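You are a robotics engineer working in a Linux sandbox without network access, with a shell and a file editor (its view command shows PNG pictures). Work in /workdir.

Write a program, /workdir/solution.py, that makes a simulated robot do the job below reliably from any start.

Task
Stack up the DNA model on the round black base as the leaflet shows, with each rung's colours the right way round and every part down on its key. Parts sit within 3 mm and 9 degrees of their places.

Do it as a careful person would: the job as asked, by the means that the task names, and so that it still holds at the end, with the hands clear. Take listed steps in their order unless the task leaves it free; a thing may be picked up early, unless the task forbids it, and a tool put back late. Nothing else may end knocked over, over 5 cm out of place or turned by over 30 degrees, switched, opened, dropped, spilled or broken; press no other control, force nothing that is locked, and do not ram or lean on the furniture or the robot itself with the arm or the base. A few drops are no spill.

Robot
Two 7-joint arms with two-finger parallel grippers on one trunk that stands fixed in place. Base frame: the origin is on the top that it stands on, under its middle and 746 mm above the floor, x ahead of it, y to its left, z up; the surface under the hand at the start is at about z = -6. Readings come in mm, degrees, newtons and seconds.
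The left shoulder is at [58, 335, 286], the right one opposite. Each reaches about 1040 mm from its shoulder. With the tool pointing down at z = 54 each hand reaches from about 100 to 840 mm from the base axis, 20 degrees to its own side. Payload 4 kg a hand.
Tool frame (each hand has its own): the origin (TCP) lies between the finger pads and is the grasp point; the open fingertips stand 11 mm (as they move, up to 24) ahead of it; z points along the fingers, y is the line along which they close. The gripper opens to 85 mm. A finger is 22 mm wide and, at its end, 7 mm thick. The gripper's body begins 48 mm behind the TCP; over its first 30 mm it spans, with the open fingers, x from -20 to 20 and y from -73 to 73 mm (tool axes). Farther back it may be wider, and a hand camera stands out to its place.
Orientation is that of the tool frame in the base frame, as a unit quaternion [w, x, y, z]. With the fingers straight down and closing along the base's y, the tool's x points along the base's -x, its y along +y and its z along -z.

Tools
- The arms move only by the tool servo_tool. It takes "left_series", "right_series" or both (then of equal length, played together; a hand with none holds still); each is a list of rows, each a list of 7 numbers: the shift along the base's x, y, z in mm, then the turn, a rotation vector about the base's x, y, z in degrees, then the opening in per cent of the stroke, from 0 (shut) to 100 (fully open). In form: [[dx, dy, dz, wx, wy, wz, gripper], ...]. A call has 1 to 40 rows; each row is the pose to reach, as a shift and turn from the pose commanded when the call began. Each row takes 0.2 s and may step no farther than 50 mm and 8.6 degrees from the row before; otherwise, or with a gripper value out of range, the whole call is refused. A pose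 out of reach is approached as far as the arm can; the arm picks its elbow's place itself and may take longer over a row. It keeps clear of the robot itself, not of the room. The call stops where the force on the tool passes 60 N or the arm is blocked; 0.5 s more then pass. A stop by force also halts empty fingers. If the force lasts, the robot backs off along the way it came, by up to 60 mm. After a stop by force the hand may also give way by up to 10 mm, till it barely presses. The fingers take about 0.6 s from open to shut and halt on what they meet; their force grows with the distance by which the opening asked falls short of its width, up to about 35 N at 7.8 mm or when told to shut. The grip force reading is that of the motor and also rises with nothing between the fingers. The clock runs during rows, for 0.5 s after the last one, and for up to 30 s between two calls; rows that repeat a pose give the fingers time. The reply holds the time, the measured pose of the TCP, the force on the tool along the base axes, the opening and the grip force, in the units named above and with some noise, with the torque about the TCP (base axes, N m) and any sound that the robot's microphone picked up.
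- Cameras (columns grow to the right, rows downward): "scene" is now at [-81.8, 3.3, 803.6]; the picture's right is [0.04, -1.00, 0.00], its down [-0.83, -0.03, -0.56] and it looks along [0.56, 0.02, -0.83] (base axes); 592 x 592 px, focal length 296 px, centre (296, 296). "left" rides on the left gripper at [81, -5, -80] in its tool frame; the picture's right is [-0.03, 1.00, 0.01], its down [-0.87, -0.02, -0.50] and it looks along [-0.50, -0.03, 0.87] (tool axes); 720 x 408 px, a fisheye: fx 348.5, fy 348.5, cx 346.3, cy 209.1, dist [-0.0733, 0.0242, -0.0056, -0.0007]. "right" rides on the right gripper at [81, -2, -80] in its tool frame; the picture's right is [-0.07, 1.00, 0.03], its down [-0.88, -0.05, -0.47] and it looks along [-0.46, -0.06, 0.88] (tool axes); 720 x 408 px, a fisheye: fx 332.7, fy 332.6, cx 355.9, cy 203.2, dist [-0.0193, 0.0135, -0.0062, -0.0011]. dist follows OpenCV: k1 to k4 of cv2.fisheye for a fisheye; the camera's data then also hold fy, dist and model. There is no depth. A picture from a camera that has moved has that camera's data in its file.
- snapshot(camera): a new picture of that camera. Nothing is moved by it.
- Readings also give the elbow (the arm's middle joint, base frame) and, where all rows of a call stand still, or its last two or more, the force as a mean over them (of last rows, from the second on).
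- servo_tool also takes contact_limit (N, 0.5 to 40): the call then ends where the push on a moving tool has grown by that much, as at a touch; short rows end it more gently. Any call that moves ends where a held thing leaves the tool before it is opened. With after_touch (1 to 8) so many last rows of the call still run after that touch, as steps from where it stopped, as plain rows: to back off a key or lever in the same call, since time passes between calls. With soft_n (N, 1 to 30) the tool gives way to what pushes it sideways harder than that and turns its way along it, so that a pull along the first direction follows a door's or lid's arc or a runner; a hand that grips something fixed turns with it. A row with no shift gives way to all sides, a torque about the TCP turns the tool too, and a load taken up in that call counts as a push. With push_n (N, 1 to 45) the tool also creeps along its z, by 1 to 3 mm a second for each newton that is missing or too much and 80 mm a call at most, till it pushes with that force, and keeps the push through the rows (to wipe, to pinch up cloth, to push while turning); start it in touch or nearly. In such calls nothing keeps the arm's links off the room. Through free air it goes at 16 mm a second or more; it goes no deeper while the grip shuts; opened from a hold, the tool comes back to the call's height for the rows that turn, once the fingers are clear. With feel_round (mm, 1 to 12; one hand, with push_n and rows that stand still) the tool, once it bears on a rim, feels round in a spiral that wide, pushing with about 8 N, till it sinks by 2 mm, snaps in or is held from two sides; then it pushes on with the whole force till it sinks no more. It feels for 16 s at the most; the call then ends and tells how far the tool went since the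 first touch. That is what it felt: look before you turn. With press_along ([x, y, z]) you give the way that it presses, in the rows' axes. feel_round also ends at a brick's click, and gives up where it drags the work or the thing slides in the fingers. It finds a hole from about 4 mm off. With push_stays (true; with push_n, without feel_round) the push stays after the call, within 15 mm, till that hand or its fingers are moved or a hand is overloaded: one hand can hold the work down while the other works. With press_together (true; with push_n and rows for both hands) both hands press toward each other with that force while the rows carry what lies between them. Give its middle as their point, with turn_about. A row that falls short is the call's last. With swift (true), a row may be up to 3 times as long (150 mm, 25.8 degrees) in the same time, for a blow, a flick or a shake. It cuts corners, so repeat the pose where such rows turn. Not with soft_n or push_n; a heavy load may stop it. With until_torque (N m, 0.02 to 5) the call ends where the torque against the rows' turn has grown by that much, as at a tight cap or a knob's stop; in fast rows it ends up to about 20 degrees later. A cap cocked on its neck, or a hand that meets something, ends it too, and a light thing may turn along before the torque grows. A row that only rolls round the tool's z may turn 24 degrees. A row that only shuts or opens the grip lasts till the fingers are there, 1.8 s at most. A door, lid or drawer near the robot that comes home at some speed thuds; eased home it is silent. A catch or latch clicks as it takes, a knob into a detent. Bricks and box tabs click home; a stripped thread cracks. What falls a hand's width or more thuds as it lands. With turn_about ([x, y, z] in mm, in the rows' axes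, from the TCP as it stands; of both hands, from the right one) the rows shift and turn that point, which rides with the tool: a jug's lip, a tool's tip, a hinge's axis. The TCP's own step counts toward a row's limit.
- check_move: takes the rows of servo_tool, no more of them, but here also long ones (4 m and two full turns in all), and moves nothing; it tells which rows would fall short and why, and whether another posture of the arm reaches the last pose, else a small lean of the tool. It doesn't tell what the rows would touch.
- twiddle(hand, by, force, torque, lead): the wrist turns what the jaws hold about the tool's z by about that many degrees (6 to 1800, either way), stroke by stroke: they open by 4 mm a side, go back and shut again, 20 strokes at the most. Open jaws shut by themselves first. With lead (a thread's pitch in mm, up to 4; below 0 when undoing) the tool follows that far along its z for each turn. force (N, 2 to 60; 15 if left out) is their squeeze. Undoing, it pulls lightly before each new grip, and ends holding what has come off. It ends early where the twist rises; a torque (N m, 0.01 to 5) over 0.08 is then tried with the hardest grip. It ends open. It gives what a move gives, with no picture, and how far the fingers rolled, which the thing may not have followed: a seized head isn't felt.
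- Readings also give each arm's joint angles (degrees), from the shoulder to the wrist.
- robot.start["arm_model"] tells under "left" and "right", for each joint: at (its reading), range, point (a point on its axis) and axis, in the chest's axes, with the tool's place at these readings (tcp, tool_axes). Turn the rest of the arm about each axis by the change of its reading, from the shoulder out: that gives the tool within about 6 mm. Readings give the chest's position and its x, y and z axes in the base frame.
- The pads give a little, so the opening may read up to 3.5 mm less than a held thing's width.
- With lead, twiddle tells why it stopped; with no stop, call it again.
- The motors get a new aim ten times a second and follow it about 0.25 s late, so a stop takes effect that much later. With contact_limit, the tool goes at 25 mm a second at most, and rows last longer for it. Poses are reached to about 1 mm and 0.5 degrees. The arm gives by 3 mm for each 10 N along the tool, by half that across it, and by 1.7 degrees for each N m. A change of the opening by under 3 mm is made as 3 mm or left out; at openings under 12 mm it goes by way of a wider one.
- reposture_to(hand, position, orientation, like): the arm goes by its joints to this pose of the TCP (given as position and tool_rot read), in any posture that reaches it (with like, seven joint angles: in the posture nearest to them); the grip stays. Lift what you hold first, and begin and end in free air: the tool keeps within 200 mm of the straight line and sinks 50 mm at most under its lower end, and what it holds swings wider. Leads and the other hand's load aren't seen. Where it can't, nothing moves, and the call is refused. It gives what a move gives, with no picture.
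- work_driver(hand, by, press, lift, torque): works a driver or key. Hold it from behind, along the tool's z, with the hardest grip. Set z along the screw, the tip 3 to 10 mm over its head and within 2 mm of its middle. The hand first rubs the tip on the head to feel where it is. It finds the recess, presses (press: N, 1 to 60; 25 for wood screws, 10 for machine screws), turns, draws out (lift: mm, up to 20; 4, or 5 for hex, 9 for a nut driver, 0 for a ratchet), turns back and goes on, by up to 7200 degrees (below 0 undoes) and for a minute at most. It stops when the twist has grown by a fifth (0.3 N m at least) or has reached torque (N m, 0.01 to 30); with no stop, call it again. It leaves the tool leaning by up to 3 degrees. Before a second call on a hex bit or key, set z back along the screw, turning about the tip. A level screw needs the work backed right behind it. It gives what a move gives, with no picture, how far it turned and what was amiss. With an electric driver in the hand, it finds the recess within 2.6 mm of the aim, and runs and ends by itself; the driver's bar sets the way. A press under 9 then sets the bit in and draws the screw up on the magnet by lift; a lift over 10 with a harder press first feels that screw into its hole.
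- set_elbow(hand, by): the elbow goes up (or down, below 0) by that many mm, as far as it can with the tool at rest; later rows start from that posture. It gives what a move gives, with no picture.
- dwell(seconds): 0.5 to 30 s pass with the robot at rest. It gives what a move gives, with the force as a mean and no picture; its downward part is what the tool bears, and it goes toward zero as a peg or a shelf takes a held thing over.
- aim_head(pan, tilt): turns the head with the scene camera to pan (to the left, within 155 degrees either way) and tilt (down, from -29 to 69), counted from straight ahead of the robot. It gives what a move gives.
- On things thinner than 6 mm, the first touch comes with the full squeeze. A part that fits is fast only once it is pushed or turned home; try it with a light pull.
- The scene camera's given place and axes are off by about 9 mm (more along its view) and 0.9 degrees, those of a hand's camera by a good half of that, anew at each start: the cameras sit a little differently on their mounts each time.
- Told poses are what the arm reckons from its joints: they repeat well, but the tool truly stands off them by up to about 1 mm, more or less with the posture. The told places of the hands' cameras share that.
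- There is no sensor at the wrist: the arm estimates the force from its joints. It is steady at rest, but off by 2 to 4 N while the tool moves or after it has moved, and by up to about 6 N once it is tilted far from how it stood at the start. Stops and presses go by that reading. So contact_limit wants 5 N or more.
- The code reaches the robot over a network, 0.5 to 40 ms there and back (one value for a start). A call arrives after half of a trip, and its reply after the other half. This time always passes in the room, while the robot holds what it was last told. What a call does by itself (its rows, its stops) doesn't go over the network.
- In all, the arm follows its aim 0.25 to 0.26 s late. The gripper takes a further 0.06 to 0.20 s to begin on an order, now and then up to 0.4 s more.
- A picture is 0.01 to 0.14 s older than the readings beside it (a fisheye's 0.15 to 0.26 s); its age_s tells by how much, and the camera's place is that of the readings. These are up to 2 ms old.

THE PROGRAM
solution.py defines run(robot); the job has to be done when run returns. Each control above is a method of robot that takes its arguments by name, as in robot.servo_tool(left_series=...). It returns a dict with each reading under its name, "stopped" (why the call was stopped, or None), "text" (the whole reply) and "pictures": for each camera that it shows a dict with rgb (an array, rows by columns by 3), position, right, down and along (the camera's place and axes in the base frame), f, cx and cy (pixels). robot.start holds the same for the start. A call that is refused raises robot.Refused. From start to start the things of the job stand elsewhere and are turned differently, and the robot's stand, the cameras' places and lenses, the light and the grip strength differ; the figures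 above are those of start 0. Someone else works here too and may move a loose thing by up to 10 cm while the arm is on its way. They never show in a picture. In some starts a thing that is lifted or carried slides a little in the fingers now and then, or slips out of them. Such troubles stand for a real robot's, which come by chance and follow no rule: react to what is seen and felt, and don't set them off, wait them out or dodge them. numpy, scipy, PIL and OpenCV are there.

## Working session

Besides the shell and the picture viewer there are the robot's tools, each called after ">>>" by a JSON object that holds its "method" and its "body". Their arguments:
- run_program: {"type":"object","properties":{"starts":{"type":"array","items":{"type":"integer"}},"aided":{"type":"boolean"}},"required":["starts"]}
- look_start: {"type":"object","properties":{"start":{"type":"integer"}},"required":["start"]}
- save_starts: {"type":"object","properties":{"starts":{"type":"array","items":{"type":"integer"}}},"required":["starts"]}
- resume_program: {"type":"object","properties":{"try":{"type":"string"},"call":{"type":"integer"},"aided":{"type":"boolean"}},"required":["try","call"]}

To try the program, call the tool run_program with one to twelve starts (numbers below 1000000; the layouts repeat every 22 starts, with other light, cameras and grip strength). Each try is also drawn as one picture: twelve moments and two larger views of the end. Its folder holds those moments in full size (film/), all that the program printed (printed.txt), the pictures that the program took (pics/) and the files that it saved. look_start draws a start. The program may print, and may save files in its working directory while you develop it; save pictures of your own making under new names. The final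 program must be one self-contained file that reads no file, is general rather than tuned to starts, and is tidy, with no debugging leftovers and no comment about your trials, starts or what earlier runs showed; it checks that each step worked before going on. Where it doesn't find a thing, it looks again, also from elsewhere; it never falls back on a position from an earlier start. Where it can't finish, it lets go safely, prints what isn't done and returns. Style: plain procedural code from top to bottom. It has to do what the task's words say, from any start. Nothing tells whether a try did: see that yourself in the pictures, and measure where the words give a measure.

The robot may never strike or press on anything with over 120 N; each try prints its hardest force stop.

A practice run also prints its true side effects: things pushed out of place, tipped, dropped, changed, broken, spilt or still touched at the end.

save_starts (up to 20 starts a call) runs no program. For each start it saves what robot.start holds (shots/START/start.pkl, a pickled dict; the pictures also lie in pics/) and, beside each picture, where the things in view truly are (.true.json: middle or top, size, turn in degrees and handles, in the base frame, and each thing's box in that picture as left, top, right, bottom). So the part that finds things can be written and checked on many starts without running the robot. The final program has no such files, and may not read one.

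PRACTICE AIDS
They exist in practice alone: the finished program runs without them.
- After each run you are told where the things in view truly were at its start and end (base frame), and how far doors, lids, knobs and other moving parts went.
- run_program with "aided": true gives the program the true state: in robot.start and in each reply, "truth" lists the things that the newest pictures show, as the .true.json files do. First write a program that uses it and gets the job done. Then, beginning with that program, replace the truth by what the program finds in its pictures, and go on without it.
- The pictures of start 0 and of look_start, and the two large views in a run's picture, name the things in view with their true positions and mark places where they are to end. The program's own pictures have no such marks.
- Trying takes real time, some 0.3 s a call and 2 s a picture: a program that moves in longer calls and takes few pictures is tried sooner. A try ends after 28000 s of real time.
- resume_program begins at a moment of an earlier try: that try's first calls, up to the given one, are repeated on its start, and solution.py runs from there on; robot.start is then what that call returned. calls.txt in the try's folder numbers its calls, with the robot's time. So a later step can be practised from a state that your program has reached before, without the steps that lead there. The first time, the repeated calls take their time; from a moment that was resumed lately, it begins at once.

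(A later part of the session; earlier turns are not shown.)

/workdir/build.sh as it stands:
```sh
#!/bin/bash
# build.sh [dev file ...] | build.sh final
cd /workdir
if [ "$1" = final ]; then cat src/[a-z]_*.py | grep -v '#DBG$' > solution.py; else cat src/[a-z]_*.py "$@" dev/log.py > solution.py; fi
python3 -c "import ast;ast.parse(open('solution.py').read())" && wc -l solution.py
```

```bash
cd /workdir && cat src/g_task.py; cat dev/log.py
```

```text
# ---------------------------------------------------------------- taking and placing parts

def stereo_pair(job, hand, tool, height):
    """Two views from beside a tool pose, that far above it; none if the hand does not get there."""
    side = tool[:3, 1] * (1, 1, 0) * 30 * np.sign(tool[:3, 1] @ (job["aim"][hand][:3, 3] - tool[:3, 3]) + 0.1)
    pairs = [[raised(job, hand, shifted(tool, way * side + height * UP), job["load"]) for way in ways]
             for ways in ((1, -1), (2, 0), (0, -2))]
    views = []
    if job["load"] is None:
        job["opening"][hand] = STROKE
    for station in next((pair for pair in pairs if all(strain(job, hand, pose) < np.inf for pose in pair)), pairs[0]):
        if not travel(job, hand, station):
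            return []
        views.append(look(job, hand))
    return views


def forget(job, part):
    job["parts"] = [other for other in job["parts"] if other is not part]


def measure_loose(job, plan):
    """Measures the plan's part close up. Tells whether it still lies there."""
    hand, part, kind, scale = plan["hand"], plan["part"], plan["part"]["kind"], job["scale"]
    views = stereo_pair(job, hand, part["pose"] @ plan["grasp"], 55)
    if not views:
        return False
    middle = part["pose"][:3, 3]
    spotted = [other for view in views for other in spot_parts(view, middle - 90, middle + 90, middle[2], scale)]
    guesses = [part["pose"]] + [other["pose"] for other in spotted if same_part(other, part, 15)]
    pose, share = best_of(measure(kind, views, guess, scale) for guess in guesses)
    pose, _ = fit(kind, views, with_key(kind, views, pose, scale), scale, (3, 3, 3, 8, 8, 3), (3, 2, 1.5))
    print("  loose", kind, hand, pose[:3, 3].round(1), round(yaw_of(pose), 1), "tilt", round(tilt_of(pose), 1), round(share, 2))  #DBG
    if tilt_of(pose) < (8 if kind == "spacer" else 3):
        pose, _ = fit(kind, views, levelled(pose, 90), scale, (3, 3, 3, 0.02, 0.02, 10), (3, 2, 1.5))
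        sink = min(job["base"][hand][2, 3] + np.array([0, BOARD_HEIGHT]) - pose[2, 3], key=abs)
        if abs(sink) < 3.5:
            pose, _ = fit(kind, views, shifted(pose, 0.7 * sink * UP), scale, LYING_FLAT, (4, 3, 2, 1.5))
    part["pose"] = pose
    on_rung = any(other["kind"] != kind == "spacer" and apart(other["pose"], pose) < 12 for other in spotted)
    return share > 0.55 and not on_rung and colours_right(kind, views, pose, scale)


def grip(job, plan):
    """Lowers the open fingers round the part, shuts them and lifts. Tells whether they took it."""
    hand, part, size = plan["hand"], plan["part"], grip_size(job, plan["by_key"])
    tool = part["pose"] @ plan["grasp"]
    above = shifted(tool, 20 * UP)
    job["opening"][hand] = size + 2 * FINGER_ROOM
    if not travel(job, hand, above):
        return False
    feel_toward(job, hand, tool, 2.5, 9)
    print("  grip", difference(tool_pose(job, hand), tool).round(1), job["reading"]["stopped"])  #DBG
    if np.linalg.norm(difference(tool_pose(job, hand), tool)[:3]) < 2:
        held = inverse(tool_pose(job, hand)) @ part["pose"]
        set_opening(job, hand, 0.0)
        if abs(grip_width(job, hand) - size) > 0.8: print("  WIDTH", grip_width(job, hand), round(size, 1))  #DBG
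        if -3.5 < grip_width(job, hand) - size < 1.5:
            job["load"] = {"kind": part["kind"], "pose": shifted(held, (0, -held[1, 3], 0)), "size": size, "hand": hand}
            forget(job, part)
            LIFTED[:] = job["reading"]["time_s"], tool[:3, 3]  #DBG
        else:
            set_opening(job, hand, size + 2 * FINGER_ROOM)
    follow(job, hand, [above], 8)
    return job["load"] is not None


def in_hand(job, hand, views):
    """Notes how the load sits in the fingers, where it may have slid down. Tells whether it is seen well."""
    load, scale = job["load"], job["scale"]
    tool = inverse(load["pose"])
    views = [dict(view, tool=tool, pose=tool @ job["mount"][hand], screens=np.zeros((0, 4))) for view in views]
    slid, _ = max((fit(load["kind"], views, frame(-depth * UP), scale, SLIDING_DOWN, (6, 4, 2.5, 1.5))
                   for depth in (0, 2.5, 5, 7.5)), key=lambda found: found[1] - 0.015 * abs(found[0][2, 3]))
    guess = frame(slid[2, 3] * (slid[2, 3] < -1.2) * UP)
    pose, share = fit(load["kind"], views, guess, scale, LYING_FLAT, (9, 6, 4, 2.5, 1.5))
    print("  hand", np.r_[pose[:2, 3], slid[2, 3], yaw_of(pose)].round(2), round(share, 2), grip_width(job, hand))  #DBG
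    if guess[2, 3]: print("  SLID", load["kind"], guess[2, 3].round(1))  #DBG
    if share < 0.4 or apart(pose, guess) > 2.2:
        return False
    load["pose"] = load["pose"] @ (guess if load["kind"] == "spacer" else pose)
    return True


def release(job, hand):
    """Opens the fingers just clear of the load and lifts them off it."""
    set_opening(job, hand, job["load"]["size"] + 2 * FINGER_ROOM)
    job["load"] = None
    follow(job, hand, [shifted(job["aim"][hand], 25 * UP)], 8)


def lay_down(job, hand, place):
    """Sets the load down by touch, unless something is in the way there. Tells whether it did."""
    load = job["load"]
    tool = place @ inverse(load["pose"])
    above = shifted(tool, 32 * UP)
    if not (still_holding(job, hand) and travel(job, hand, above)):
        return False
    feel_toward(job, hand, shifted(tool, -12 * UP), 1.2, 7)
    print("  laid", difference(tool_pose(job, hand), tool).round(1), place[:3, 3].round())  #DBG
    if not still_holding(job, hand) or height_over(job, hand, place) > 9:
        follow(job, hand, [above], 8)
        return False
    job["parts"].append({"kind": load["kind"], "pose": place})
    release(job, hand)
    return True


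def empty_hand(job):
    """Lays down whatever a hand still holds at a clear place nearby."""
    if job["load"] is None:
        return
    hand, grasp = job["load"]["hand"], inverse(job["load"]["pose"])
    places = [place for place in free_places(job, job["load"]) if strain(job, hand, place @ grasp) < np.inf
              and rise_needed(job, hand_balls(job, place @ grasp), 10).max() <= 0]
    places.sort(key=lambda place: strain(job, hand, place @ grasp) + min(handiness(job, place, job["level"]), 100)
                + 0.1 * apart(place, job["aim"][hand]))
    while places and still_holding(job, hand):
        if lay_down(job, hand, places[0]):
            return
        places = [place for place in places if apart(place, places[0]) > 90]
    if still_holding(job, hand):
        feel_toward(job, hand, shifted(job["aim"][hand], (job["table"] - job["aim"][hand][2, 3]) * UP), 2.5, 6)
    else: print("  LOST", job["load"]["kind"], job["aim"][hand][:3, 3].round(), round(job["reading"]["time_s"] - LIFTED[0], 1), LIFTED[1].round(), job["middle"].round())  #DBG
    release(job, hand)


def move_base(job, hand, pose, share):
    """Notes where this hand sees the base. A slight shift counts only if it is seen clearly, and then by
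    half; the turn counts only with a great shift, since the parts hide the marks that show it."""
    old = job["base"][hand]
    place, yaw = pose[:2, 3], yaw_of(pose)
    if apart(pose, old) < (4 if share > 0.7 else 8):
        place, yaw = old[:2, 3] + 0.5 * (share > 0.7) * (place - old[:2, 3]), yaw_of(old)
    change = upright((*place, old[2, 3]), yaw) @ inverse(old)
    job["base"] = {other: change @ base for other, base in job["base"].items()}
    job["middle"] = place


def fit_base(job, hand, views, guess, reaches):
    """Fits what the parts on it leave to be seen of the base."""
    change = guess @ inverse(job["base"][hand])
    for level, (kind, _) in enumerate(job["order"][:job["level"]]):
        views = [screened(view, part_balls(kind, change @ place_of(job, hand, level), job["scale"])) for view in views]
    return fit("base", views, guess, job["scale"], (5, 5, 0.1, 0.02, 0.02, 3), reaches)


def sight_seat(job, hand, views):
    """Where the next part has to go to fit the top key, or None if the model is not as it was left."""
    scale, level = job["scale"], job["level"]
    base, share = fit_base(job, hand, views, job["base"][hand], (6, 4, 2.5, 1.5))
    print("  base", difference(base, job["base"][hand])[[0, 1, 2, 5]].round(2), round(share, 2))  #DBG
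    if share > 0.4:
        move_base(job, hand, base, share)
    kind, place = (job["order"][level - 1][0], place_of(job, hand, level - 1)) if level else ("base", job["base"][hand])
    top, share = fit(kind, views, place, scale, (3, 3, 0.3, 0.02, 0.02, 5), (9, 6, 4, 2.5, 1.5))
    top = with_key(kind, views, top, scale)
    print("  top", kind, difference(top, place)[[0, 1, 2, 5]].round(2), round(share, 2))  #DBG
    if share < 0.27 or apart(top, place) > (6 if share > 0.4 else 2.5):
        return None
    yaw = yaw_of(top) if abs(wrap(yaw_of(top) - yaw_of(place))) < 8 else yaw_of(place)
    return upright(top[:3, 3], yaw) @ inverse(place) @ place_of(job, hand, level)


def height_over(job, hand, seat):
    return (tool_pose(job, hand) @ job["load"]["pose"])[2, 3] - seat[2, 3]


def lower_onto_key(job, hand, seat):
    """Lowers the load onto the key by touch. Where it stops on the key's bevel, a slight twist to
    and fro lets it in; failing that it tries round about. Tells whether it went all the way down."""
    ahead, aside = turn("z", yaw_of(job["aim"][hand]))[:, :2].T
    key = KEY_HEIGHT * job["scale"]
    for x, y, twist in SEARCH:
        spot, grasp = shifted(seat, x * ahead + y * aside), inverse(job["load"]["pose"])
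        hover = shifted(spot @ grasp, (key + 2.5) * UP)
        follow(job, hand, [hover], 8)
        for twisted in (False, True):
            if still_holding(job, hand):
                feel_toward(job, hand, shifted(spot @ grasp, -5 * UP), 0.7, 7)
            if not still_holding(job, hand):
                return False
            if height_over(job, hand, seat) > (1.5 if twisted else key + 1.5):
                in_hand(job, hand, [look(job, hand)])
                grasp = inverse(job["load"]["pose"])
            height = height_over(job, hand, seat)
            miss = difference(tool_pose(job, hand), spot @ grasp)  #DBG
            print("  lower", (x, y, twist), twisted, bool(job["reading"]["stopped"]), round(height, 1), "off", round(miss[:3] @ ahead, 1), round(miss[:3] @ aside, 1))  #DBG
            if -3.5 < height < (2.4 if twisted else 1.5):
                return True
            if twisted or not 0 < height < key + 1.5:
                break
            pressed = shifted(spot, (height - 2) * UP)
            follow(job, hand, [pressed @ upright((0, 0, 0), twist * share) @ grasp for share in WIGGLE], 8)
        follow(job, hand, [hover], 4)
    return False


def put_on_model(job, hand, goal):
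    """Brings the load to its place on the model. Tells whether it is seen to sit there."""
    views = stereo_pair(job, hand, goal @ inverse(job["load"]["pose"]), 30) if still_holding(job, hand) else []
    if not views or not still_holding(job, hand) or not (in_hand(job, hand, views) or in_hand(job, hand, views[1:])):
        print("  SLIPPED", grip_width(job, hand))  #DBG
        return False
    seat = sight_seat(job, hand, views)
    if seat is None:
        print("  NOSEAT")  #DBG
        return False
    either_way = upright((0, 0, 0), 180 * (abs(wrap(yaw_of(seat) - yaw_of(goal))) > 90))
    seat, place = seat @ either_way, place_of(job, hand, job["level"]) @ either_way
    grasp = inverse(job["load"]["pose"])
    if not follow(job, hand, [shifted(seat @ grasp, 20 * UP)], 15) or not lower_onto_key(job, hand, seat):
        print("  NOT IN")  #DBG
        look(job, hand)  #DBG
        return False
    # The keys have some play, which is taken up toward the true place so that it does not add up.
    slack = np.clip(difference(place, seat), -np.array(PLAY), PLAY)
    slack[2] = height_over(job, hand, seat) + 0.4
    follow(job, hand, [nudged(seat, slack) @ inverse(job["load"]["pose"])], 8)
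    release(job, hand)
    views = stereo_pair(job, hand, seat @ grasp, 55)
    return bool(views) and sits_right(job, views, sight_part(job, views, job["level"], seat), seat)


def sight_part(job, views, level, seat):
    """The part of this level, as the views show it at or just over its seat; None if the hub there is bare."""
    kind, scale = job["order"][level][0], job["scale"]
    _, bare = fit("spacer", views, shifted(seat, -HUB_HEIGHT * scale * UP), scale, (3, 3, 1, 0.5, 0.5, 10))
    pose, share = best_of(fit(kind, views, seat @ upright((0, 0, 0), twist), scale, (3, 3, 5, 0.5, 0.5, 10))
                          for twist in (0, -6, 6))
    if share < 0.45 or pose[2, 3] > seat[2, 3] + 2.8:
        pose, share = measure(kind, views, shifted(seat, 4 * UP), scale, (3, 3, 5, 3, 3, 10))
    pose = with_key(kind, views, pose, scale)
    print("  sits", difference(pose, seat).round(2), round(bare, 2), round(share, 2))  #DBG
    return {"kind": kind, "pose": pose} if share > max(bare, 0.38) and pose[2, 3] > seat[2, 3] - 5 else None


def sits_right(job, views, part, seat):
    """Whether a part is down on its seat, with its colours the right way round."""
    if part is None:
        return False
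    miss = difference(part["pose"], seat)
    return (np.linalg.norm(miss[:2]) < 3 and miss[2] < 3 and np.linalg.norm(miss[3:]) < 8
            and colours_right(part["kind"], views, part["pose"], job["scale"]))


def transfer(job, parts, direct=True):
    """Takes one of these parts to the model or to a clear place. Tells whether that went as planned."""
    plan = plan_transfer(job, parts, direct)
    for _ in range(3):
        if plan is None:
            break
        part, hand, seen_for = plan["part"], plan["hand"], plan["part"]["pose"] @ plan["grasp"]
        if not measure_loose(job, plan):
            job["failures"].append((seen_for, 120))
            return False
        plan = plan_transfer(job, [part], direct, seen_for)
        if plan and plan["hand"] == hand and np.abs(difference(part["pose"] @ plan["grasp"], seen_for)).max() < 32:
            break
    if plan is None:
        print("  NOPLAN")  #DBG
        return False
    print("  plan", plan["hand"], plan["direct"], plan["by_key"], round(plan["cost"]), "lean", round(180 - tilt_of(plan["grasp"])))  #DBG
    if not grip(job, plan):
        job["failures"].append((plan["part"]["pose"] @ plan["grasp"], 20))
        return False
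    done = (put_on_model if plan["direct"] else lay_down)(job, plan["hand"], plan["goal"])
    if done and plan["direct"]:
        job["level"] += 1
    empty_hand(job)
    return done


# ---------------------------------------------------------------- the job

def find_model(job, hand, roll):
    """Looks at the model from one side and notes where its base stands. Gives the views, if they show it."""
    target = np.r_[job["middle"], (job["table"] + 2 * stack_height(job, job["level"])) / 3]
    views = stereo_pair(job, hand, viewpoint(job, hand, target, 210, heading(target - SHOULDER[hand]) + roll, 5), 0)
    if not views:
        return []
    base, share = fit_base(job, hand, views, job["base"][hand], (6, 4, 2.5, 1.5))
    if share < 0.4:
        guesses = [find_base(view, job["middle"] - 190, job["middle"] + 190, base[2, 3], [job["scale"]])[0]
                   for view in views]
        base, share = best_of(fit_base(job, hand, views, guess, (12, 8, 5, 3, 2, 1.5)) for guess in guesses)
    print("  inspect", hand, difference(base, job["base"][hand])[[0, 1, 2, 5]].round(2), round(share, 2))  #DBG
    if share < 0.4:
        return []
    move_base(job, hand, base, share)
    return views


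def top_part(job, hand, views):
    """The level of the highest part that the views show on the model, and that part."""
    for level in reversed(range(min(job["level"] + 1, len(job["order"])))):
        part = sight_part(job, views, level, place_of(job, hand, level))
        if part is not None:
            return level, part
    return -1, None


def inspect_model(job):
    """Counts the parts on the model anew, believing a surprise only once two sides show it.

    Tells whether the model is sound, and gives the top part if that does not sit right.
    """
    verdicts = [(job["level"] - 1, True)]
    for hand, roll in product(sorted(HANDS, key=lambda hand: hand in job["parked"]), (0, -70, 70)):
        views = find_model(job, hand, roll)
        if not views:
            continue
        level, part = top_part(job, hand, views)
        sound = part is None or sits_right(job, views, part, place_of(job, hand, level))
        if (level, sound) in verdicts:
            job["level"] = level + 1 if sound else level
            return sound, None if sound else part
        print("  VERDICT", level, sound)  #DBG
        verdicts.append((level, sound))
    return False, None


def get_ready(job):
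    """Finds the base, calibrates both hands and reads the leaflet. Gives what went wrong, if anything."""
    if not clear_the_view(job):
        return "the base or the leaflet was not found"
    for hand in HANDS:
        if not any(calibrate(job, hand, offset) for offset in (0, 20, -20, 10)):
            return f"the base could not be measured with the {hand} hand"
    leads = read_leaflet(job)
    if leads is None:
        return "the leaflet could not be read"
    job["order"] = building_order(leads)
    return None


def recover(job, least_rows):
    """After a setback: takes off a part that sits wrongly, and maps the loose parts again."""
    _, misfit = inspect_model(job)
    if misfit is not None:
        transfer(job, [misfit], False)
    survey(job, least_rows)


def build(job):
    """Stacks the parts and checks the whole. Gives what went wrong, if anything."""
    survey(job)
    attempts = [0] * len(job["order"])
    for mending in range(3):
        if mending:
            recover(job, 1)
        while job["level"] < len(job["order"]):
            level, kind = job["level"], job["order"][job["level"]][0]
            print("LEVEL", job["level"], kind, job["reading"]["time_s"])  #DBG
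            attempts[level] += 1
            if attempts[level] > MOST_ATTEMPTS:
                return "the next part could not be found, taken or seated"
            urgent = [part for part in soon_blocked(job) if part["kind"] != kind and attempts[level] < 4]
            if not transfer(job, urgent or [part for part in job["parts"] if part["kind"] == kind], not urgent):
                recover(job, attempts[level] // 2)
        if inspect_model(job)[0] and job["level"] == len(job["order"]):
            return None
    return "the finished model is not seen to stand as it should"


def run(robot):
    job = new_job(robot)
    JOB.append(job)  #DBG
    try:
        problem = get_ready(job) or build(job)
    except robot.Refused as refusal:
        problem = f"the robot refused a move ({refusal})"
    with suppress(robot.Refused):
        empty_hand(job)
        for hand in HANDS:
            park(job, hand)
    if problem:
        print(f"Not done: {problem}. The model has {job['level']} of its {2 * len(SHEET_ARMS) - 1} parts.")
    else:
        print("The model is complete.")


np.set_printoptions(suppress=True, linewidth=200)
JOB, CALLS, OUT, LIFTED = [], [0], [], [0, np.zeros(3)]
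MOST_ATTEMPTS = 5
inner_run, real_print = run, print
def print(*a): OUT.append('@%d ' % CALLS[0] + ' '.join(map(str, a)))
def run(robot):
    import pickle, sys, copy, traceback
    log = []
    class Proxy:
        def __getattr__(self, name):
            thing = getattr(robot, name)
            if name in ('start', 'Refused'): return thing
            def call(**kw):
                r = thing(**kw); CALLS[0] += 1
                if name == 'snapshot':
                    job = JOB[0]; h = kw['camera']; p = {k: v for k, v in r['pictures'][h].items() if k != 'rgb'}
                    f = sys._getframe(1); tag = []
                    while f and len(tag) < 5: tag.append(f.f_code.co_name); f = f.f_back
                    log.append((CALLS[0], tag, h, p, copy.deepcopy({k: v for k, v in job.items() if k != 'robot' and k != 'reading'}), {k: v for k, v in job['reading'].items() if k not in ('text', 'pictures', 'truth')}, r.get('truth')))
                elif name != 'check_move':
                    odd = [l for l in r['text'].split('\n') if not l.startswith(('time_s', 'left_', 'right_', 'chest', 'head', 'left joints', 'right joints'))]
                    odd = [l[:200] for l in odd if 'so far' not in l and 'as much as was asked' not in l and not ('contact_limit' in kw and 'contact' in l) and 'mean' not in l]
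                    if odd: print('  ', name, odd)
                return r
            return call
    try: inner_run(Proxy())
    except Exception: print(traceback.format_exc())
    finally:
        pickle.dump(log, open('log.pkl', 'wb'))
        open('out.txt', 'w').write('\n'.join(OUT) + '\n')
        real_print(OUT[-1][-150:])
```

```bash
cd /workdir && ./build.sh && cat odd.py && cat acc.py
```

```text
1761 solution.py
import sys,re
for d in sys.argv[1:]:
    out=[]; prev=''; last=None
    for l in open(d+'/out.txt'):
        w=l.split()
        if len(w)<2: continue
        k=w[1]; t=re.sub(r'\s+',' ',l.strip()).replace('[ ','[').replace(' ]',']')
        if k=='LEVEL':
            lev='L'+w[2]+w[3][0]; continue
        if k in('check','elbow','mount','sheet','touch','The','reposture','risk') or k=='servo_tool' and 'leant' not in l: continue
        if k=='inspect' and prev and not prev.startswith('sits'): out.append('(after %s)'%prev[:70])
        prev=t.split(' ',1)[1]
        if k=='plan' and w[3]=='True' or k=='loose' and float(w[-1])>.65 or k=='grip' and w[-1]=='None' or k in('base','top') and float(w[-1])>.43 or k=='lower' and '(0, 0, 4)' in l or k=='hand' or k=='sits' and (float(w[-1])>.55 or last=='inspect' and float(w[-1])<.5) or k=='survey' and w[2]=='0' and w[-1]=='False' or k=='laid': last=k; prev=prev if k in('hand','loose','grip') else ''; hand=t if k=='hand' else ''; continue
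        last=k; prev=''
        if k=='inspect': t='insp'+w[-1]
        if k=='plan': t='%s D%s%s/%s'%(w[0],'K'*(w[4]=='True'),w[5],w[7])
        if k=='lower': t='v'+w[7]
        if k=='SLIPPED': t=lev+' '+hand+' SLIPPED'
        out.append(t[:100])
    print(d.split('/')[-1],' | '.join(out))
# acc.py rundirs: true offset of each stacked part from the base's axis, from the last snapshots (aided runs)
import sys,pickle,numpy as np
for d in sys.argv[1:]:
    L=pickle.load(open(d+'/log.pkl','rb'))
    base=None; parts={}
    for e in L:
        for t in e[6] or []:
            if t['name']=='helix base': base=t
    for e in L[-6:]:
        for t in e[6] or []:
            if ('rung' in t['name'] or 'spacer' in t['name']) and np.hypot(*(np.array(t['centre'][:2])-base['centre'][:2]))<8: parts[round(t['centre'][2])]=t
    o=[]; k=0
    for z in sorted(parts):
        t=parts[z]; dx,dy=np.array(t['centre'][:2])-base['centre'][:2]
        o.append('%s%d,%d/%d'%('' if 'rung' in t['name'] else 's',dx,dy,(t['yaw']-base['yaw']+18)%36-18))
    print(d[5:],' '.join(o))
```

>>> {"method": "run_program", "body": {"starts": [102,200,201,202,203,204,205,206,207,208,209,210], "aided": true}}

```text
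start 102: the program ran to its end; ended at 800 s after 515 calls; force stops 0; side effects: none; picture: runs/016_start102/film.png
truly, at the start (base frame, mm): green and red rung middle [302.0, 346.0, 14.0], turned -5.0 degrees; helix spacer middle [127.0, -15.0, 3.0], turned 52.0 degrees; yellow and blue rung middle [274.0, -86.0, 14.0], turned 176.0 degrees; helix spacer middle [196.0, -65.0, 11.0], turned -108.0 degrees; yellow and blue rung middle [282.0, 217.0, 14.0], turned -2.0 degrees; helix spacer middle [171.0, -152.0, 11.0], turned -82.0 degrees; green and red rung middle [287.0, 280.0, 14.0], turned 158.0 degrees; helix spacer middle [155.0, -244.0, 8.0], turned -97.0 degrees; green and red rung middle [278.0, -139.0, 14.0], turned 179.0 degrees; helix spacer middle [224.0, 418.0, 11.0], turned 50.0 degrees; yellow and blue rung middle [256.0, -220.0, 14.0], turned -170.0 degrees; helix spacer middle [184.0, 338.0, 11.0], turned -149.0 degrees; green and red rung middle [292.0, -22.0, 14.0], turned -24.0 degrees; helix spacer middle [205.0, 288.0, 11.0], turned -78.0 degrees; yellow and blue rung middle [343.0, 449.0, 10.0], turned 39.0 degrees; helix leaflet middle [587.0, 113.0, 127.0], turned -87.0 degrees
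truly, at the end (base frame, mm): green and red rung middle [237.0, 92.0, 113.0], turned -132.0 degrees; yellow and blue rung middle [237.0, 94.0, 74.0], turned 156.0 degrees; yellow and blue rung middle [237.0, 94.0, 54.0], turned -59.0 degrees; green and red rung middle [237.0, 93.0, 94.0], turned -168.0 degrees; helix spacer middle [237.0, 93.0, 160.0], turned -23.0 degrees; green and red rung middle [237.0, 93.0, 153.0], turned 120.0 degrees; helix spacer middle [237.0, 93.0, 101.0], turned 48.0 degrees; yellow and blue rung middle [237.0, 93.0, 133.0], turned 84.0 degrees; helix spacer middle [237.0, 93.0, 121.0], turned -96.0 degrees; green and red rung middle [237.0, 94.0, 35.0], turned -96.0 degrees; helix spacer middle [237.0, 93.0, 81.0], turned 12.0 degrees; yellow and blue rung middle [237.0, 94.0, 172.0], turned -23.0 degrees
@515 The model is complete.

start 200: the program ran to its end; ended at 766 s after 500 calls; force stops 0; side effects: none; picture: runs/016_start200/film.png
truly, at the start (base frame, mm): green and red rung middle [265.0, -251.0, 11.0], turned 174.0 degrees; helix spacer middle [158.0, -45.0, 9.0], turned -45.0 degrees; yellow and blue rung middle [280.0, 186.0, 11.0], turned -5.0 degrees; helix spacer middle [378.0, -116.0, 1.0], turned -175.0 degrees; yellow and blue rung middle [268.0, 255.0, 11.0], turned 163.0 degrees; helix spacer middle [151.0, -297.0, 1.0], turned -131.0 degrees; green and red rung middle [276.0, -115.0, 11.0], turned -171.0 degrees; helix spacer middle [172.0, -229.0, 9.0], turned -168.0 degrees; green and red rung middle [278.0, -54.0, 11.0], turned -12.0 degrees; helix spacer middle [204.0, 414.0, 9.0], turned -113.0 degrees; yellow and blue rung middle [283.0, 333.0, 11.0], turned -177.0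 degrees; helix spacer middle [181.0, 326.0, 9.0], turned 73.0 degrees; green and red rung middle [264.0, -178.0, 11.0], turned -6.0 degrees; helix spacer middle [257.0, 419.0, 9.0], turned 117.0 degrees; yellow and blue rung middle [404.0, 434.0, 3.0], turned 105.0 degrees; helix leaflet middle [571.0, 93.0, 126.0], turned -89.0 degrees
truly, at the end (base frame, mm): green and red rung middle [253.0, 72.0, 93.0], turned 161.0 degrees; helix spacer middle [253.0, 72.0, 61.0], turned -54.0 degrees; yellow and blue rung middle [253.0, 72.0, 53.0], turned -91.0 degrees; helix spacer middle [253.0, 72.0, 41.0], turned 89.0 degrees; yellow and blue rung middle [253.0, 73.0, 133.0], turned 52.0 degrees; helix spacer middle [253.0, 73.0, 140.0], turned -92.0 degrees; green and red rung middle [253.0, 72.0, 113.0], turned -163.0 degrees; helix spacer middle [253.0, 72.0, 81.0], turned 162.0 degrees; green and red rung middle [253.0, 72.0, 33.0], turned -127.0 degrees; helix spacer middle [253.0, 72.0, 160.0], turned -56.0 degrees; yellow and blue rung middle [253.0, 72.0, 172.0], turned -55.0 degrees; helix spacer middle [253.0, 73.0, 120.0], turned -128.0 degrees; green and red rung middle [253.0, 73.0, 152.0], turned 88.0 degrees; helix spacer middle [253.0, 72.0, 101.0], turned 17.0 degrees; yellow and blue rung middle [253.0, 72.0, 73.0], turned 126.0 degrees
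@500 The model is complete.

start 201: the program ran to its end; ended at 791 s after 502 calls; force stops 0; side effects: none; picture: runs/016_start201/film.png
truly, at the start (base frame, mm): green and red rung middle [309.0, -109.0, 16.0], turned -177.0 degrees; helix spacer middle [215.0, 10.0, 14.0], turned -10.0 degrees; yellow and blue rung middle [278.0, 267.0, 16.0], turned -12.0 degrees; helix spacer middle [204.0, -69.0, 14.0], turned -150.0 degrees; yellow and blue rung middle [319.0, -42.0, 16.0], turned 10.0 degrees; helix spacer middle [210.0, -180.0, 14.0], turned -60.0 degrees; green and red rung middle [290.0, 321.0, 16.0], turned -5.0 degrees; helix spacer middle [257.0, -237.0, 6.0], turned 79.0 degrees; green and red rung middle [351.0, -243.0, 8.0], turned 167.0 degrees; helix spacer middle [386.0, 274.0, 6.0], turned 161.0 degrees; yellow and blue rung middle [275.0, 396.0, 16.0], turned 151.0 degrees; helix spacer middle [184.0, 502.0, 6.0], turned 14.0 degrees; green and red rung middle [312.0, 17.0, 16.0], turned -178.0 degrees; helix spacer middle [205.0, 319.0, 14.0], turned 125.0 degrees; yellow and blue rung middle [388.0, 464.0, 13.0], turned -179.0 degrees; helix leaflet middle [570.0, 183.0, 130.0], turned -87.0 degrees
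truly, at the end (base frame, mm): green and red rung middle [236.0, 137.0, 97.0], turned 173.0 degrees; yellow and blue rung middle [236.0, 137.0, 58.0], turned -82.0 degrees; yellow and blue rung middle [236.0, 137.0, 77.0], turned 136.0 degrees; helix spacer middle [236.0, 137.0, 85.0], turned 172.0 degrees; green and red rung middle [236.0, 137.0, 156.0], turned 100.0 degrees; helix spacer middle [236.0, 137.0, 104.0], turned 29.0 degrees; green and red rung middle [236.0, 137.0, 117.0], turned -151.0 degrees; helix spacer middle [237.0, 137.0, 164.0], turned 136.0 degrees; yellow and blue rung middle [237.0, 137.0, 176.0], turned -45.0 degrees; green and red rung middle [236.0, 137.0, 38.0], turned -116.0 degrees; yellow and blue rung middle [236.0, 137.0, 136.0], turned 65.0 degrees
@502 The model is complete.

start 202: the program ran to its end; ended at 668 s after 457 calls; force stops 0; side effects: none; picture: runs/016_start202/film.png
truly, at the start (base frame, mm): green and red rung middle [306.0, 265.0, 15.0], turned -10.0 degrees; helix spacer middle [183.0, -118.0, 13.0], turned 100.0 degrees; yellow and blue rung middle [311.0, -236.0, 15.0], turned -167.0 degrees; helix spacer middle [194.0, -163.0, 13.0], turned 107.0 degrees; yellow and blue rung middle [304.0, -92.0, 15.0], turned 11.0 degrees; helix spacer middle [191.0, -214.0, 13.0], turned -126.0 degrees; green and red rung middle [313.0, 162.0, 15.0], turned -6.0 degrees; helix spacer middle [190.0, -313.0, 13.0], turned -13.0 degrees; green and red rung middle [301.0, -340.0, 13.0], turned -72.0 degrees; helix spacer middle [200.0, 331.0, 13.0], turned -32.0 degrees; yellow and blue rung middle [294.0, -180.0, 15.0], turned 177.0 degrees; helix spacer middle [222.0, 264.0, 13.0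], turned -155.0 degrees; green and red rung middle [303.0, 366.0, 15.0], turned -17.0 degrees; helix spacer middle [222.0, 224.0, 13.0], turned -88.0 degrees; yellow and blue rung middle [307.0, 208.0, 15.0], turned -5.0 degrees; helix leaflet middle [566.0, 110.0, 130.0], turned -97.0 degrees
truly, at the end (base frame, mm): green and red rung middle [249.0, 29.0, 37.0], turned -93.0 degrees; yellow and blue rung middle [249.0, 29.0, 76.0], turned 159.0 degrees; yellow and blue rung middle [249.0, 29.0, 56.0], turned -56.0 degrees; helix spacer middle [249.0, 29.0, 122.0], turned -92.0 degrees; green and red rung middle [250.0, 29.0, 95.0], turned -165.0 degrees; helix spacer middle [249.0, 29.0, 142.0], turned -56.0 degrees; green and red rung middle [249.0, 29.0, 154.0], turned 124.0 degrees; helix spacer middle [249.0, 30.0, 161.0], turned -20.0 degrees; yellow and blue rung middle [249.0, 29.0, 134.0], turned 88.0 degrees; helix spacer middle [249.0, 29.0, 103.0], turned -129.0 degrees; green and red rung middle [249.0, 28.0, 115.0], turned -129.0 degrees; helix spacer middle [249.0, 29.0, 83.0], turned -165.0 degrees; yellow and blue rung middle [249.0, 30.0, 173.0], turned -20.0 degrees
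@457 The model is complete.

start 203: the program ran to its end; ended at 1106 s after 709 calls; force stops 0; side effects: none; picture: runs/016_start203/film.png
truly, at the start (base frame, mm): green and red rung middle [257.0, 298.0, 11.0], turned -1.0 degrees; helix spacer middle [158.0, -58.0, 2.0], turned -98.0 degrees; yellow and blue rung middle [287.0, 202.0, 11.0], turned -4.0 degrees; helix spacer middle [224.0, -206.0, 9.0], turned 177.0 degrees; yellow and blue rung middle [302.0, -217.0, 11.0], turned 176.0 degrees; helix spacer middle [210.0, -325.0, 2.0], turned -68.0 degrees; green and red rung middle [318.0, -107.0, 11.0], turned -179.0 degrees; helix spacer middle [185.0, -284.0, 9.0], turned 156.0 degrees; green and red rung middle [310.0, -163.0, 11.0], turned 167.0 degrees; helix spacer middle [164.0, 303.0, 9.0], turned 132.0 degrees; yellow and blue rung middle [292.0, -265.0, 11.0], turned -6.0 degrees; helix spacer middle [386.0, 324.0, 2.0], turned -71.0 degrees; green and red rung middle [291.0, 251.0, 11.0], turned -180.0 degrees; helix spacer middle [184.0, 241.0, 9.0], turned -62.0 degrees; yellow and blue rung middle [338.0, 421.0, 4.0], turned -45.0 degrees; helix leaflet middle [560.0, -5.0, 127.0], turned -87.0 degrees
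truly, at the end (base frame, mm): green and red rung middle [257.0, 298.0, 11.0], turned -1.0 degrees; helix spacer middle [289.0, 22.0, 76.0], turned -128.0 degrees; yellow and blue rung middle [290.0, 21.0, 125.0], turned 124.0 degrees; helix spacer middle [289.0, 22.0, 58.0], turned -164.0 degrees; yellow and blue rung middle [289.0, 22.0, 69.0], turned -164.0 degrees; helix spacer middle [213.0, -103.0, 9.0], turned -90.0 degrees; green and red rung middle [288.0, 22.0, 32.0], turned -57.0 degrees; green and red rung middle [289.0, 22.0, 88.0], turned -129.0 degrees; helix spacer middle [164.0, 303.0, 9.0], turned 132.0 degrees; yellow and blue rung middle [288.0, 22.0, 50.0], turned -20.0 degrees; helix spacer middle [288.0, 22.0, 39.0], turned 159.0 degrees; green and red rung middle [290.0, 21.0, 106.0], turned -93.0 degrees; helix spacer middle [289.0, 22.0, 95.0], turned 87.0 degrees; yellow and blue rung middle [338.0, 421.0, 4.0], turned -45.0 degrees
@709 Not done: the next part could not be found, taken or seated. The model has 11 of its 15 parts.

start 204: the program ran to its end; ended at 761 s after 481 calls; force stops 0; side effects: none; picture: runs/016_start204/film.png
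truly, at the start (base frame, mm): green and red rung middle [277.0, -77.0, 13.0], turned 178.0 degrees; helix spacer middle [149.0, -11.0, 11.0], turned 157.0 degrees; yellow and blue rung middle [269.0, -3.0, 13.0], turned 179.0 degrees; helix spacer middle [232.0, -209.0, 11.0], turned 174.0 degrees; yellow and blue rung middle [331.0, 307.0, 13.0], turned 177.0 degrees; helix spacer middle [190.0, -157.0, 11.0], turned -11.0 degrees; green and red rung middle [336.0, 243.0, 13.0], turned 1.0 degrees; helix spacer middle [177.0, -196.0, 11.0], turned 173.0 degrees; green and red rung middle [345.0, -237.0, 5.0], turned -170.0 degrees; helix spacer middle [239.0, 420.0, 11.0], turned -151.0 degrees; yellow and blue rung middle [345.0, 371.0, 13.0], turned -166.0 degrees; helix spacer middle [230.0, 359.0, 11.0], turned -73.0 degrees; green and red rung middle [288.0, -139.0, 13.0], turned 4.0 degrees; helix spacer middle [212.0, 317.0, 11.0], turned 176.0 degrees; yellow and blue rung middle [439.0, 454.0, 9.0], turned -171.0 degrees; helix leaflet middle [576.0, -11.0, 126.0], turned -85.0 degrees
truly, at the end (base frame, mm): green and red rung middle [242.0, 127.0, 36.0], turned -94.0 degrees; helix spacer middle [241.0, 127.0, 108.0], turned -131.0 degrees; yellow and blue rung middle [242.0, 126.0, 57.0], turned -58.0 degrees; yellow and blue rung middle [242.0, 126.0, 142.0], turned 87.0 degrees; green and red rung middle [241.0, 126.0, 100.0], turned -167.0 degrees; helix spacer middle [241.0, 126.0, 87.0], turned -165.0 degrees; green and red rung middle [242.0, 126.0, 163.0], turned 122.0 degrees; yellow and blue rung middle [241.0, 126.0, 79.0], turned 159.0 degrees; helix spacer middle [242.0, 127.0, 171.0], turned 158.0 degrees; green and red rung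 middle [242.0, 126.0, 121.0], turned -130.0 degrees; yellow and blue rung middle [242.0, 126.0, 184.0], turned -22.0 degrees
@481 The model is complete.

start 205: the program ran to its end; ended at 703 s after 475 calls; force stops 0; side effects: none; picture: runs/016_start205/film.png
truly, at the start (base frame, mm): green and red rung middle [310.0, 262.0, 18.0], turned -175.0 degrees; helix spacer middle [195.0, -64.0, 16.0], turned -119.0 degrees; yellow and blue rung middle [337.0, -253.0, 18.0], turned -179.0 degrees; helix spacer middle [233.0, -126.0, 16.0], turned 79.0 degrees; yellow and blue rung middle [301.0, 313.0, 18.0], turned 180.0 degrees; helix spacer middle [223.0, -163.0, 16.0], turned 108.0 degrees; green and red rung middle [321.0, -194.0, 18.0], turned -156.0 degrees; helix spacer middle [197.0, -257.0, 16.0], turned 92.0 degrees; green and red rung middle [343.0, -57.0, 18.0], turned -28.0 degrees; helix spacer middle [192.0, 326.0, 16.0], turned -105.0 degrees; yellow and blue rung middle [328.0, -120.0, 18.0], turned -2.0 degrees; helix spacer middle [211.0, 453.0, 7.0], turned -94.0 degrees; green and red rung middle [308.0, 401.0, 18.0], turned -20.0 degrees; helix spacer middle [217.0, 273.0, 16.0], turned 130.0 degrees; yellow and blue rung middle [269.0, 201.0, 18.0], turned -31.0 degrees; helix leaflet middle [559.0, 111.0, 132.0], turned -76.0 degrees
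truly, at the end (base frame, mm): green and red rung middle [242.0, 74.0, 112.0], turned -148.0 degrees; yellow and blue rung middle [242.0, 74.0, 75.0], turned 140.0 degrees; yellow and blue rung middle [241.0, 74.0, 168.0], turned -40.0 degrees; helix spacer middle [242.0, 74.0, 82.0], turned -4.0 degrees; green and red rung middle [243.0, 74.0, 93.0], turned 176.0 degrees; helix spacer middle [242.0, 74.0, 101.0], turned 32.0 degrees; green and red rung middle [242.0, 74.0, 38.0], turned -112.0 degrees; helix spacer middle [242.0, 74.0, 138.0], turned -76.0 degrees; yellow and blue rung middle [242.0, 74.0, 56.0], turned -76.0 degrees; helix spacer middle [241.0, 74.0, 156.0], turned 139.0 degrees; green and red rung middle [242.0, 74.0, 149.0], turned 104.0 degrees; helix spacer middle [242.0, 74.0, 119.0], turned 68.0 degrees; yellow and blue rung middle [242.0, 74.0, 131.0], turned 68.0 degrees
@475 The model is complete.

start 206: the program ran to its end; ended at 1138 s after 771 calls; force stops 0; side effects: none; picture: runs/016_start206/film.png
truly, at the start (base frame, mm): green and red rung middle [367.0, -205.0, 11.0], turned -1.0 degrees; helix spacer middle [249.0, -60.0, 6.0], turned 178.0 degrees; yellow and blue rung middle [375.0, 354.0, 11.0], turned -10.0 degrees; helix spacer middle [230.0, 318.0, 9.0], turned -150.0 degrees; yellow and blue rung middle [375.0, -139.0, 11.0], turned 170.0 degrees; helix spacer middle [269.0, 238.0, 9.0], turned -26.0 degrees; green and red rung middle [332.0, -280.0, 11.0], turned 0.0 degrees; helix spacer middle [459.0, -147.0, 1.0], turned -141.0 degrees; green and red rung middle [346.0, -328.0, 7.0], turned -139.0 degrees; helix spacer middle [245.0, -95.0, 9.0], turned 93.0 degrees; yellow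 and blue rung middle [356.0, 310.0, 11.0], turned -10.0 degrees; helix spacer middle [468.0, 203.0, 1.0], turned -103.0 degrees; green and red rung middle [367.0, 254.0, 11.0], turned -19.0 degrees; helix spacer middle [249.0, -273.0, 9.0], turned -64.0 degrees; yellow and blue rung middle [456.0, 411.0, 4.0], turned 9.0 degrees; helix leaflet middle [655.0, 34.0, 126.0], turned -103.0 degrees
truly, at the end (base frame, mm): green and red rung middle [339.0, 33.0, 33.0], turned -80.0 degrees; yellow and blue rung middle [375.0, 354.0, 11.0], turned -10.0 degrees; yellow and blue rung middle [339.0, 33.0, 72.0], turned 173.0 degrees; helix spacer middle [339.0, 33.0, 60.0], turned -8.0 degrees; green and red rung middle [340.0, 33.0, 111.0], turned -114.0 degrees; green and red rung middle [340.0, 33.0, 150.0], turned 138.0 degrees; helix spacer middle [339.0, 33.0, 40.0], turned 137.0 degrees; yellow and blue rung middle [340.0, 33.0, 130.0], turned 102.0 degrees; green and red rung middle [339.0, 33.0, 91.0], turned -150.0 degrees; helix spacer middle [190.0, 31.0, 1.0], turned 93.0 degrees; yellow and blue rung middle [339.0, 33.0, 52.0], turned -44.0 degrees
@771 Not done: the next part could not be found, taken or seated. The model has 13 of its 15 parts.

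start 207: the program ran to its end; ended at 1520 s after 909 calls; force stops 0; side effects: none; picture: runs/016_start207/film.png
truly, at the start (base frame, mm): green and red rung middle [272.0, -124.0, 12.0], turned -174.0 degrees; helix spacer middle [120.0, -168.0, 1.0], turned -75.0 degrees; yellow and blue rung middle [279.0, 237.0, 12.0], turned -23.0 degrees; helix spacer middle [167.0, 352.0, 10.0], turned 140.0 degrees; yellow and blue rung middle [252.0, -44.0, 12.0], turned -29.0 degrees; helix spacer middle [183.0, 312.0, 10.0], turned -100.0 degrees; green and red rung middle [287.0, -194.0, 12.0], turned 2.0 degrees; helix spacer middle [193.0, 242.0, 10.0], turned 3.0 degrees; green and red rung middle [300.0, 360.0, 12.0], turned -2.0 degrees; helix spacer middle [228.0, 496.0, 1.0], turned 36.0 degrees; yellow and blue rung middle [303.0, 284.0, 12.0], turned -14.0 degrees; helix spacer middle [183.0, -63.0, 10.0], turned -110.0 degrees; green and red rung middle [293.0, 424.0, 12.0], turned -7.0 degrees; helix spacer middle [270.0, 17.0, 10.0], turned 58.0 degrees; yellow and blue rung middle [369.0, 488.0, 3.0], turned 174.0 degrees; helix leaflet middle [578.0, 80.0, 126.0], turned -109.0 degrees
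truly, at the end (base frame, mm): green and red rung middle [239.0, 123.0, 90.0], turned -180.0 degrees; helix spacer middle [57.0, -220.0, 1.0], turned -84.0 degrees; yellow and blue rung middle [238.0, 124.0, 52.0], turned -73.0 degrees; yellow and blue rung middle [239.0, 124.0, 71.0], turned 144.0 degrees; green and red rung middle [238.0, 123.0, 32.0], turned -108.0 degrees; green and red rung middle [239.0, 123.0, 148.0], turned 108.0 degrees; helix spacer middle [239.0, 123.0, 98.0], turned 36.0 degrees; yellow and blue rung middle [239.0, 124.0, 129.0], turned 72.0 degrees; green and red rung middle [239.0, 124.0, 109.0], turned -144.0 degrees; helix spacer middle [238.0, 124.0, 40.0], turned 108.0 degrees; yellow and blue rung middle [369.0, 488.0, 3.0], turned 174.0 degrees
@909 Not done: the next part could not be found, taken or seated. The model has 13 of its 15 parts.

start 208: the program ran to its end; ended at 670 s after 455 calls; force stops 0; side effects: none; picture: runs/016_start208/film.png
truly, at the start (base frame, mm): green and red rung middle [295.0, 229.0, 10.0], turned -177.0 degrees; helix spacer middle [148.0, -88.0, 0.0], turned 47.0 degrees; yellow and blue rung middle [305.0, -238.0, 10.0], turned -176.0 degrees; helix spacer middle [207.0, -155.0, 8.0], turned -167.0 degrees; yellow and blue rung middle [296.0, 301.0, 10.0], turned -1.0 degrees; helix spacer middle [208.0, -236.0, 8.0], turned -125.0 degrees; green and red rung middle [271.0, 360.0, 10.0], turned 2.0 degrees; helix spacer middle [217.0, -300.0, 8.0], turned 170.0 degrees; green and red rung middle [371.0, -329.0, 9.0], turned 143.0 degrees; helix spacer middle [179.0, 330.0, 8.0], turned 21.0 degrees; yellow and blue rung middle [304.0, -187.0, 10.0],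 turned 7.0 degrees; helix spacer middle [182.0, 279.0, 8.0], turned -15.0 degrees; green and red rung middle [300.0, -115.0, 10.0], turned 1.0 degrees; helix spacer middle [163.0, 239.0, 8.0], turned 28.0 degrees; yellow and blue rung middle [302.0, 173.0, 10.0], turned -2.0 degrees; helix leaflet middle [566.0, -72.0, 125.0], turned -78.0 degrees
truly, at the end (base frame, mm): green and red rung middle [274.0, 29.0, 88.0], turned -114.0 degrees; yellow and blue rung middle [274.0, 30.0, 69.0], turned -151.0 degrees; helix spacer middle [274.0, 30.0, 39.0], turned 173.0 degrees; yellow and blue rung middle [274.0, 30.0, 165.0], turned 29.0 degrees; green and red rung middle [274.0, 30.0, 107.0], turned -79.0 degrees; helix spacer middle [274.0, 29.0, 96.0], turned 101.0 degrees; green and red rung middle [274.0, 30.0, 146.0], turned 173.0 degrees; helix spacer middle [274.0, 30.0, 153.0], turned 29.0 degrees; yellow and blue rung middle [274.0, 30.0, 127.0], turned 138.0 degrees; helix spacer middle [274.0, 30.0, 134.0], turned -7.0 degrees; green and red rung middle [274.0, 29.0, 31.0], turned -43.0 degrees; helix spacer middle [274.0, 30.0, 115.0], turned -43.0 degrees; yellow and blue rung middle [274.0, 30.0, 50.0], turned -7.0 degrees
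@455 The model is complete.

start 209: the program ran to its end; ended at 845 s after 535 calls; force stops 0; side effects: none; picture: runs/016_start209/film.png
truly, at the start (base frame, mm): green and red rung middle [281.0, 396.0, 15.0], turned 1.0 degrees; helix spacer middle [145.0, -22.0, 13.0], turned 149.0 degrees; yellow and blue rung middle [253.0, -169.0, 15.0], turned 8.0 degrees; helix spacer middle [359.0, -98.0, 5.0], turned 105.0 degrees; yellow and blue rung middle [290.0, 256.0, 15.0], turned 167.0 degrees; helix spacer middle [112.0, -153.0, 13.0], turned -107.0 degrees; green and red rung middle [304.0, 315.0, 15.0], turned -8.0 degrees; helix spacer middle [209.0, -243.0, 13.0], turned 139.0 degrees; green and red rung middle [310.0, 467.0, 15.0], turned -37.0 degrees; helix spacer middle [208.0, 433.0, 13.0], turned -80.0 degrees; yellow and blue rung middle [255.0, -7.0, 15.0], turned -9.0 degrees; helix spacer middle [175.0, 392.0, 13.0], turned -160.0 degrees; green and red rung middle [261.0, -76.0, 15.0], turned -170.0 degrees; helix spacer middle [186.0, 294.0, 13.0], turned 54.0 degrees; yellow and blue rung middle [247.0, -271.0, 12.0], turned -116.0 degrees; helix leaflet middle [547.0, -42.0, 129.0], turned -108.0 degrees
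truly, at the end (base frame, mm): green and red rung middle [224.0, 109.0, 158.0], turned 130.0 degrees; helix spacer middle [224.0, 110.0, 106.0], turned -123.0 degrees; yellow and blue rung middle [224.0, 109.0, 138.0], turned 94.0 degrees; yellow and blue rung middle [223.0, 109.0, 78.0], turned 166.0 degrees; green and red rung middle [224.0, 110.0, 118.0], turned -123.0 degrees; helix spacer middle [223.0, 109.0, 86.0], turned 22.0 degrees; green and red rung middle [223.0, 109.0, 37.0], turned -86.0 degrees; helix spacer middle [224.0, 109.0, 146.0], turned 130.0 degrees; yellow and blue rung middle [223.0, 109.0, 58.0], turned -51.0 degrees; helix spacer middle [225.0, 109.0, 166.0], turned 167.0 degrees; green and red rung middle [224.0, 109.0, 98.0], turned -159.0 degrees; yellow and blue rung middle [225.0, 109.0, 179.0], turned -15.0 degrees
@535 The model is complete.

start 210: the program ran to its end; ended at 717 s after 473 calls; force stops 0; side effects: none; picture: runs/016_start210/film.png
truly, at the start (base frame, mm): green and red rung middle [251.0, -228.0, 17.0], turned -173.0 degrees; helix spacer middle [365.0, 157.0, 15.0], turned 70.0 degrees; yellow and blue rung middle [256.0, 168.0, 17.0], turned -19.0 degrees; helix spacer middle [412.0, -303.0, 7.0], turned -75.0 degrees; yellow and blue rung middle [249.0, -175.0, 17.0], turned 14.0 degrees; helix spacer middle [340.0, 296.0, 15.0], turned -119.0 degrees; green and red rung middle [243.0, -107.0, 17.0], turned 166.0 degrees; helix spacer middle [204.0, -357.0, 7.0], turned -110.0 degrees; green and red rung middle [279.0, -368.0, 13.0], turned 79.0 degrees; helix spacer middle [337.0, -311.0, 15.0], turned 67.0 degrees; yellow and blue rung middle [259.0, 227.0, 17.0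], turned 166.0 degrees; helix spacer middle [428.0, 226.0, 7.0], turned -49.0 degrees; green and red rung middle [256.0, 276.0, 17.0], turned -17.0 degrees; helix spacer middle [334.0, -205.0, 15.0], turned 131.0 degrees; yellow and blue rung middle [358.0, 374.0, 16.0], turned -138.0 degrees; helix leaflet middle [626.0, -36.0, 132.0], turned -80.0 degrees
truly, at the end (base frame, mm): green and red rung middle [296.0, 1.0, 94.0], turned 157.0 degrees; yellow and blue rung middle [295.0, 1.0, 57.0], turned -96.0 degrees; helix spacer middle [296.0, 1.0, 120.0], turned 48.0 degrees; yellow and blue rung middle [296.0, 1.0, 75.0], turned 121.0 degrees; helix spacer middle [296.0, 1.0, 102.0], turned -168.0 degrees; green and red rung middle [295.0, 1.0, 38.0], turned -132.0 degrees; helix spacer middle [296.0, 1.0, 158.0], turned -60.0 degrees; green and red rung middle [296.0, 1.0, 151.0], turned 84.0 degrees; helix spacer middle [296.0, 1.0, 83.0], turned 157.0 degrees; yellow and blue rung middle [296.0, 1.0, 132.0], turned 48.0 degrees; helix spacer middle [296.0, 1.0, 139.0], turned -96.0 degrees; green and red rung middle [296.0, 1.0, 113.0], turned -168.0 degrees; yellow and blue rung middle [296.0, 1.0, 170.0], turned -60.0 degrees
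@473 The model is complete.
```

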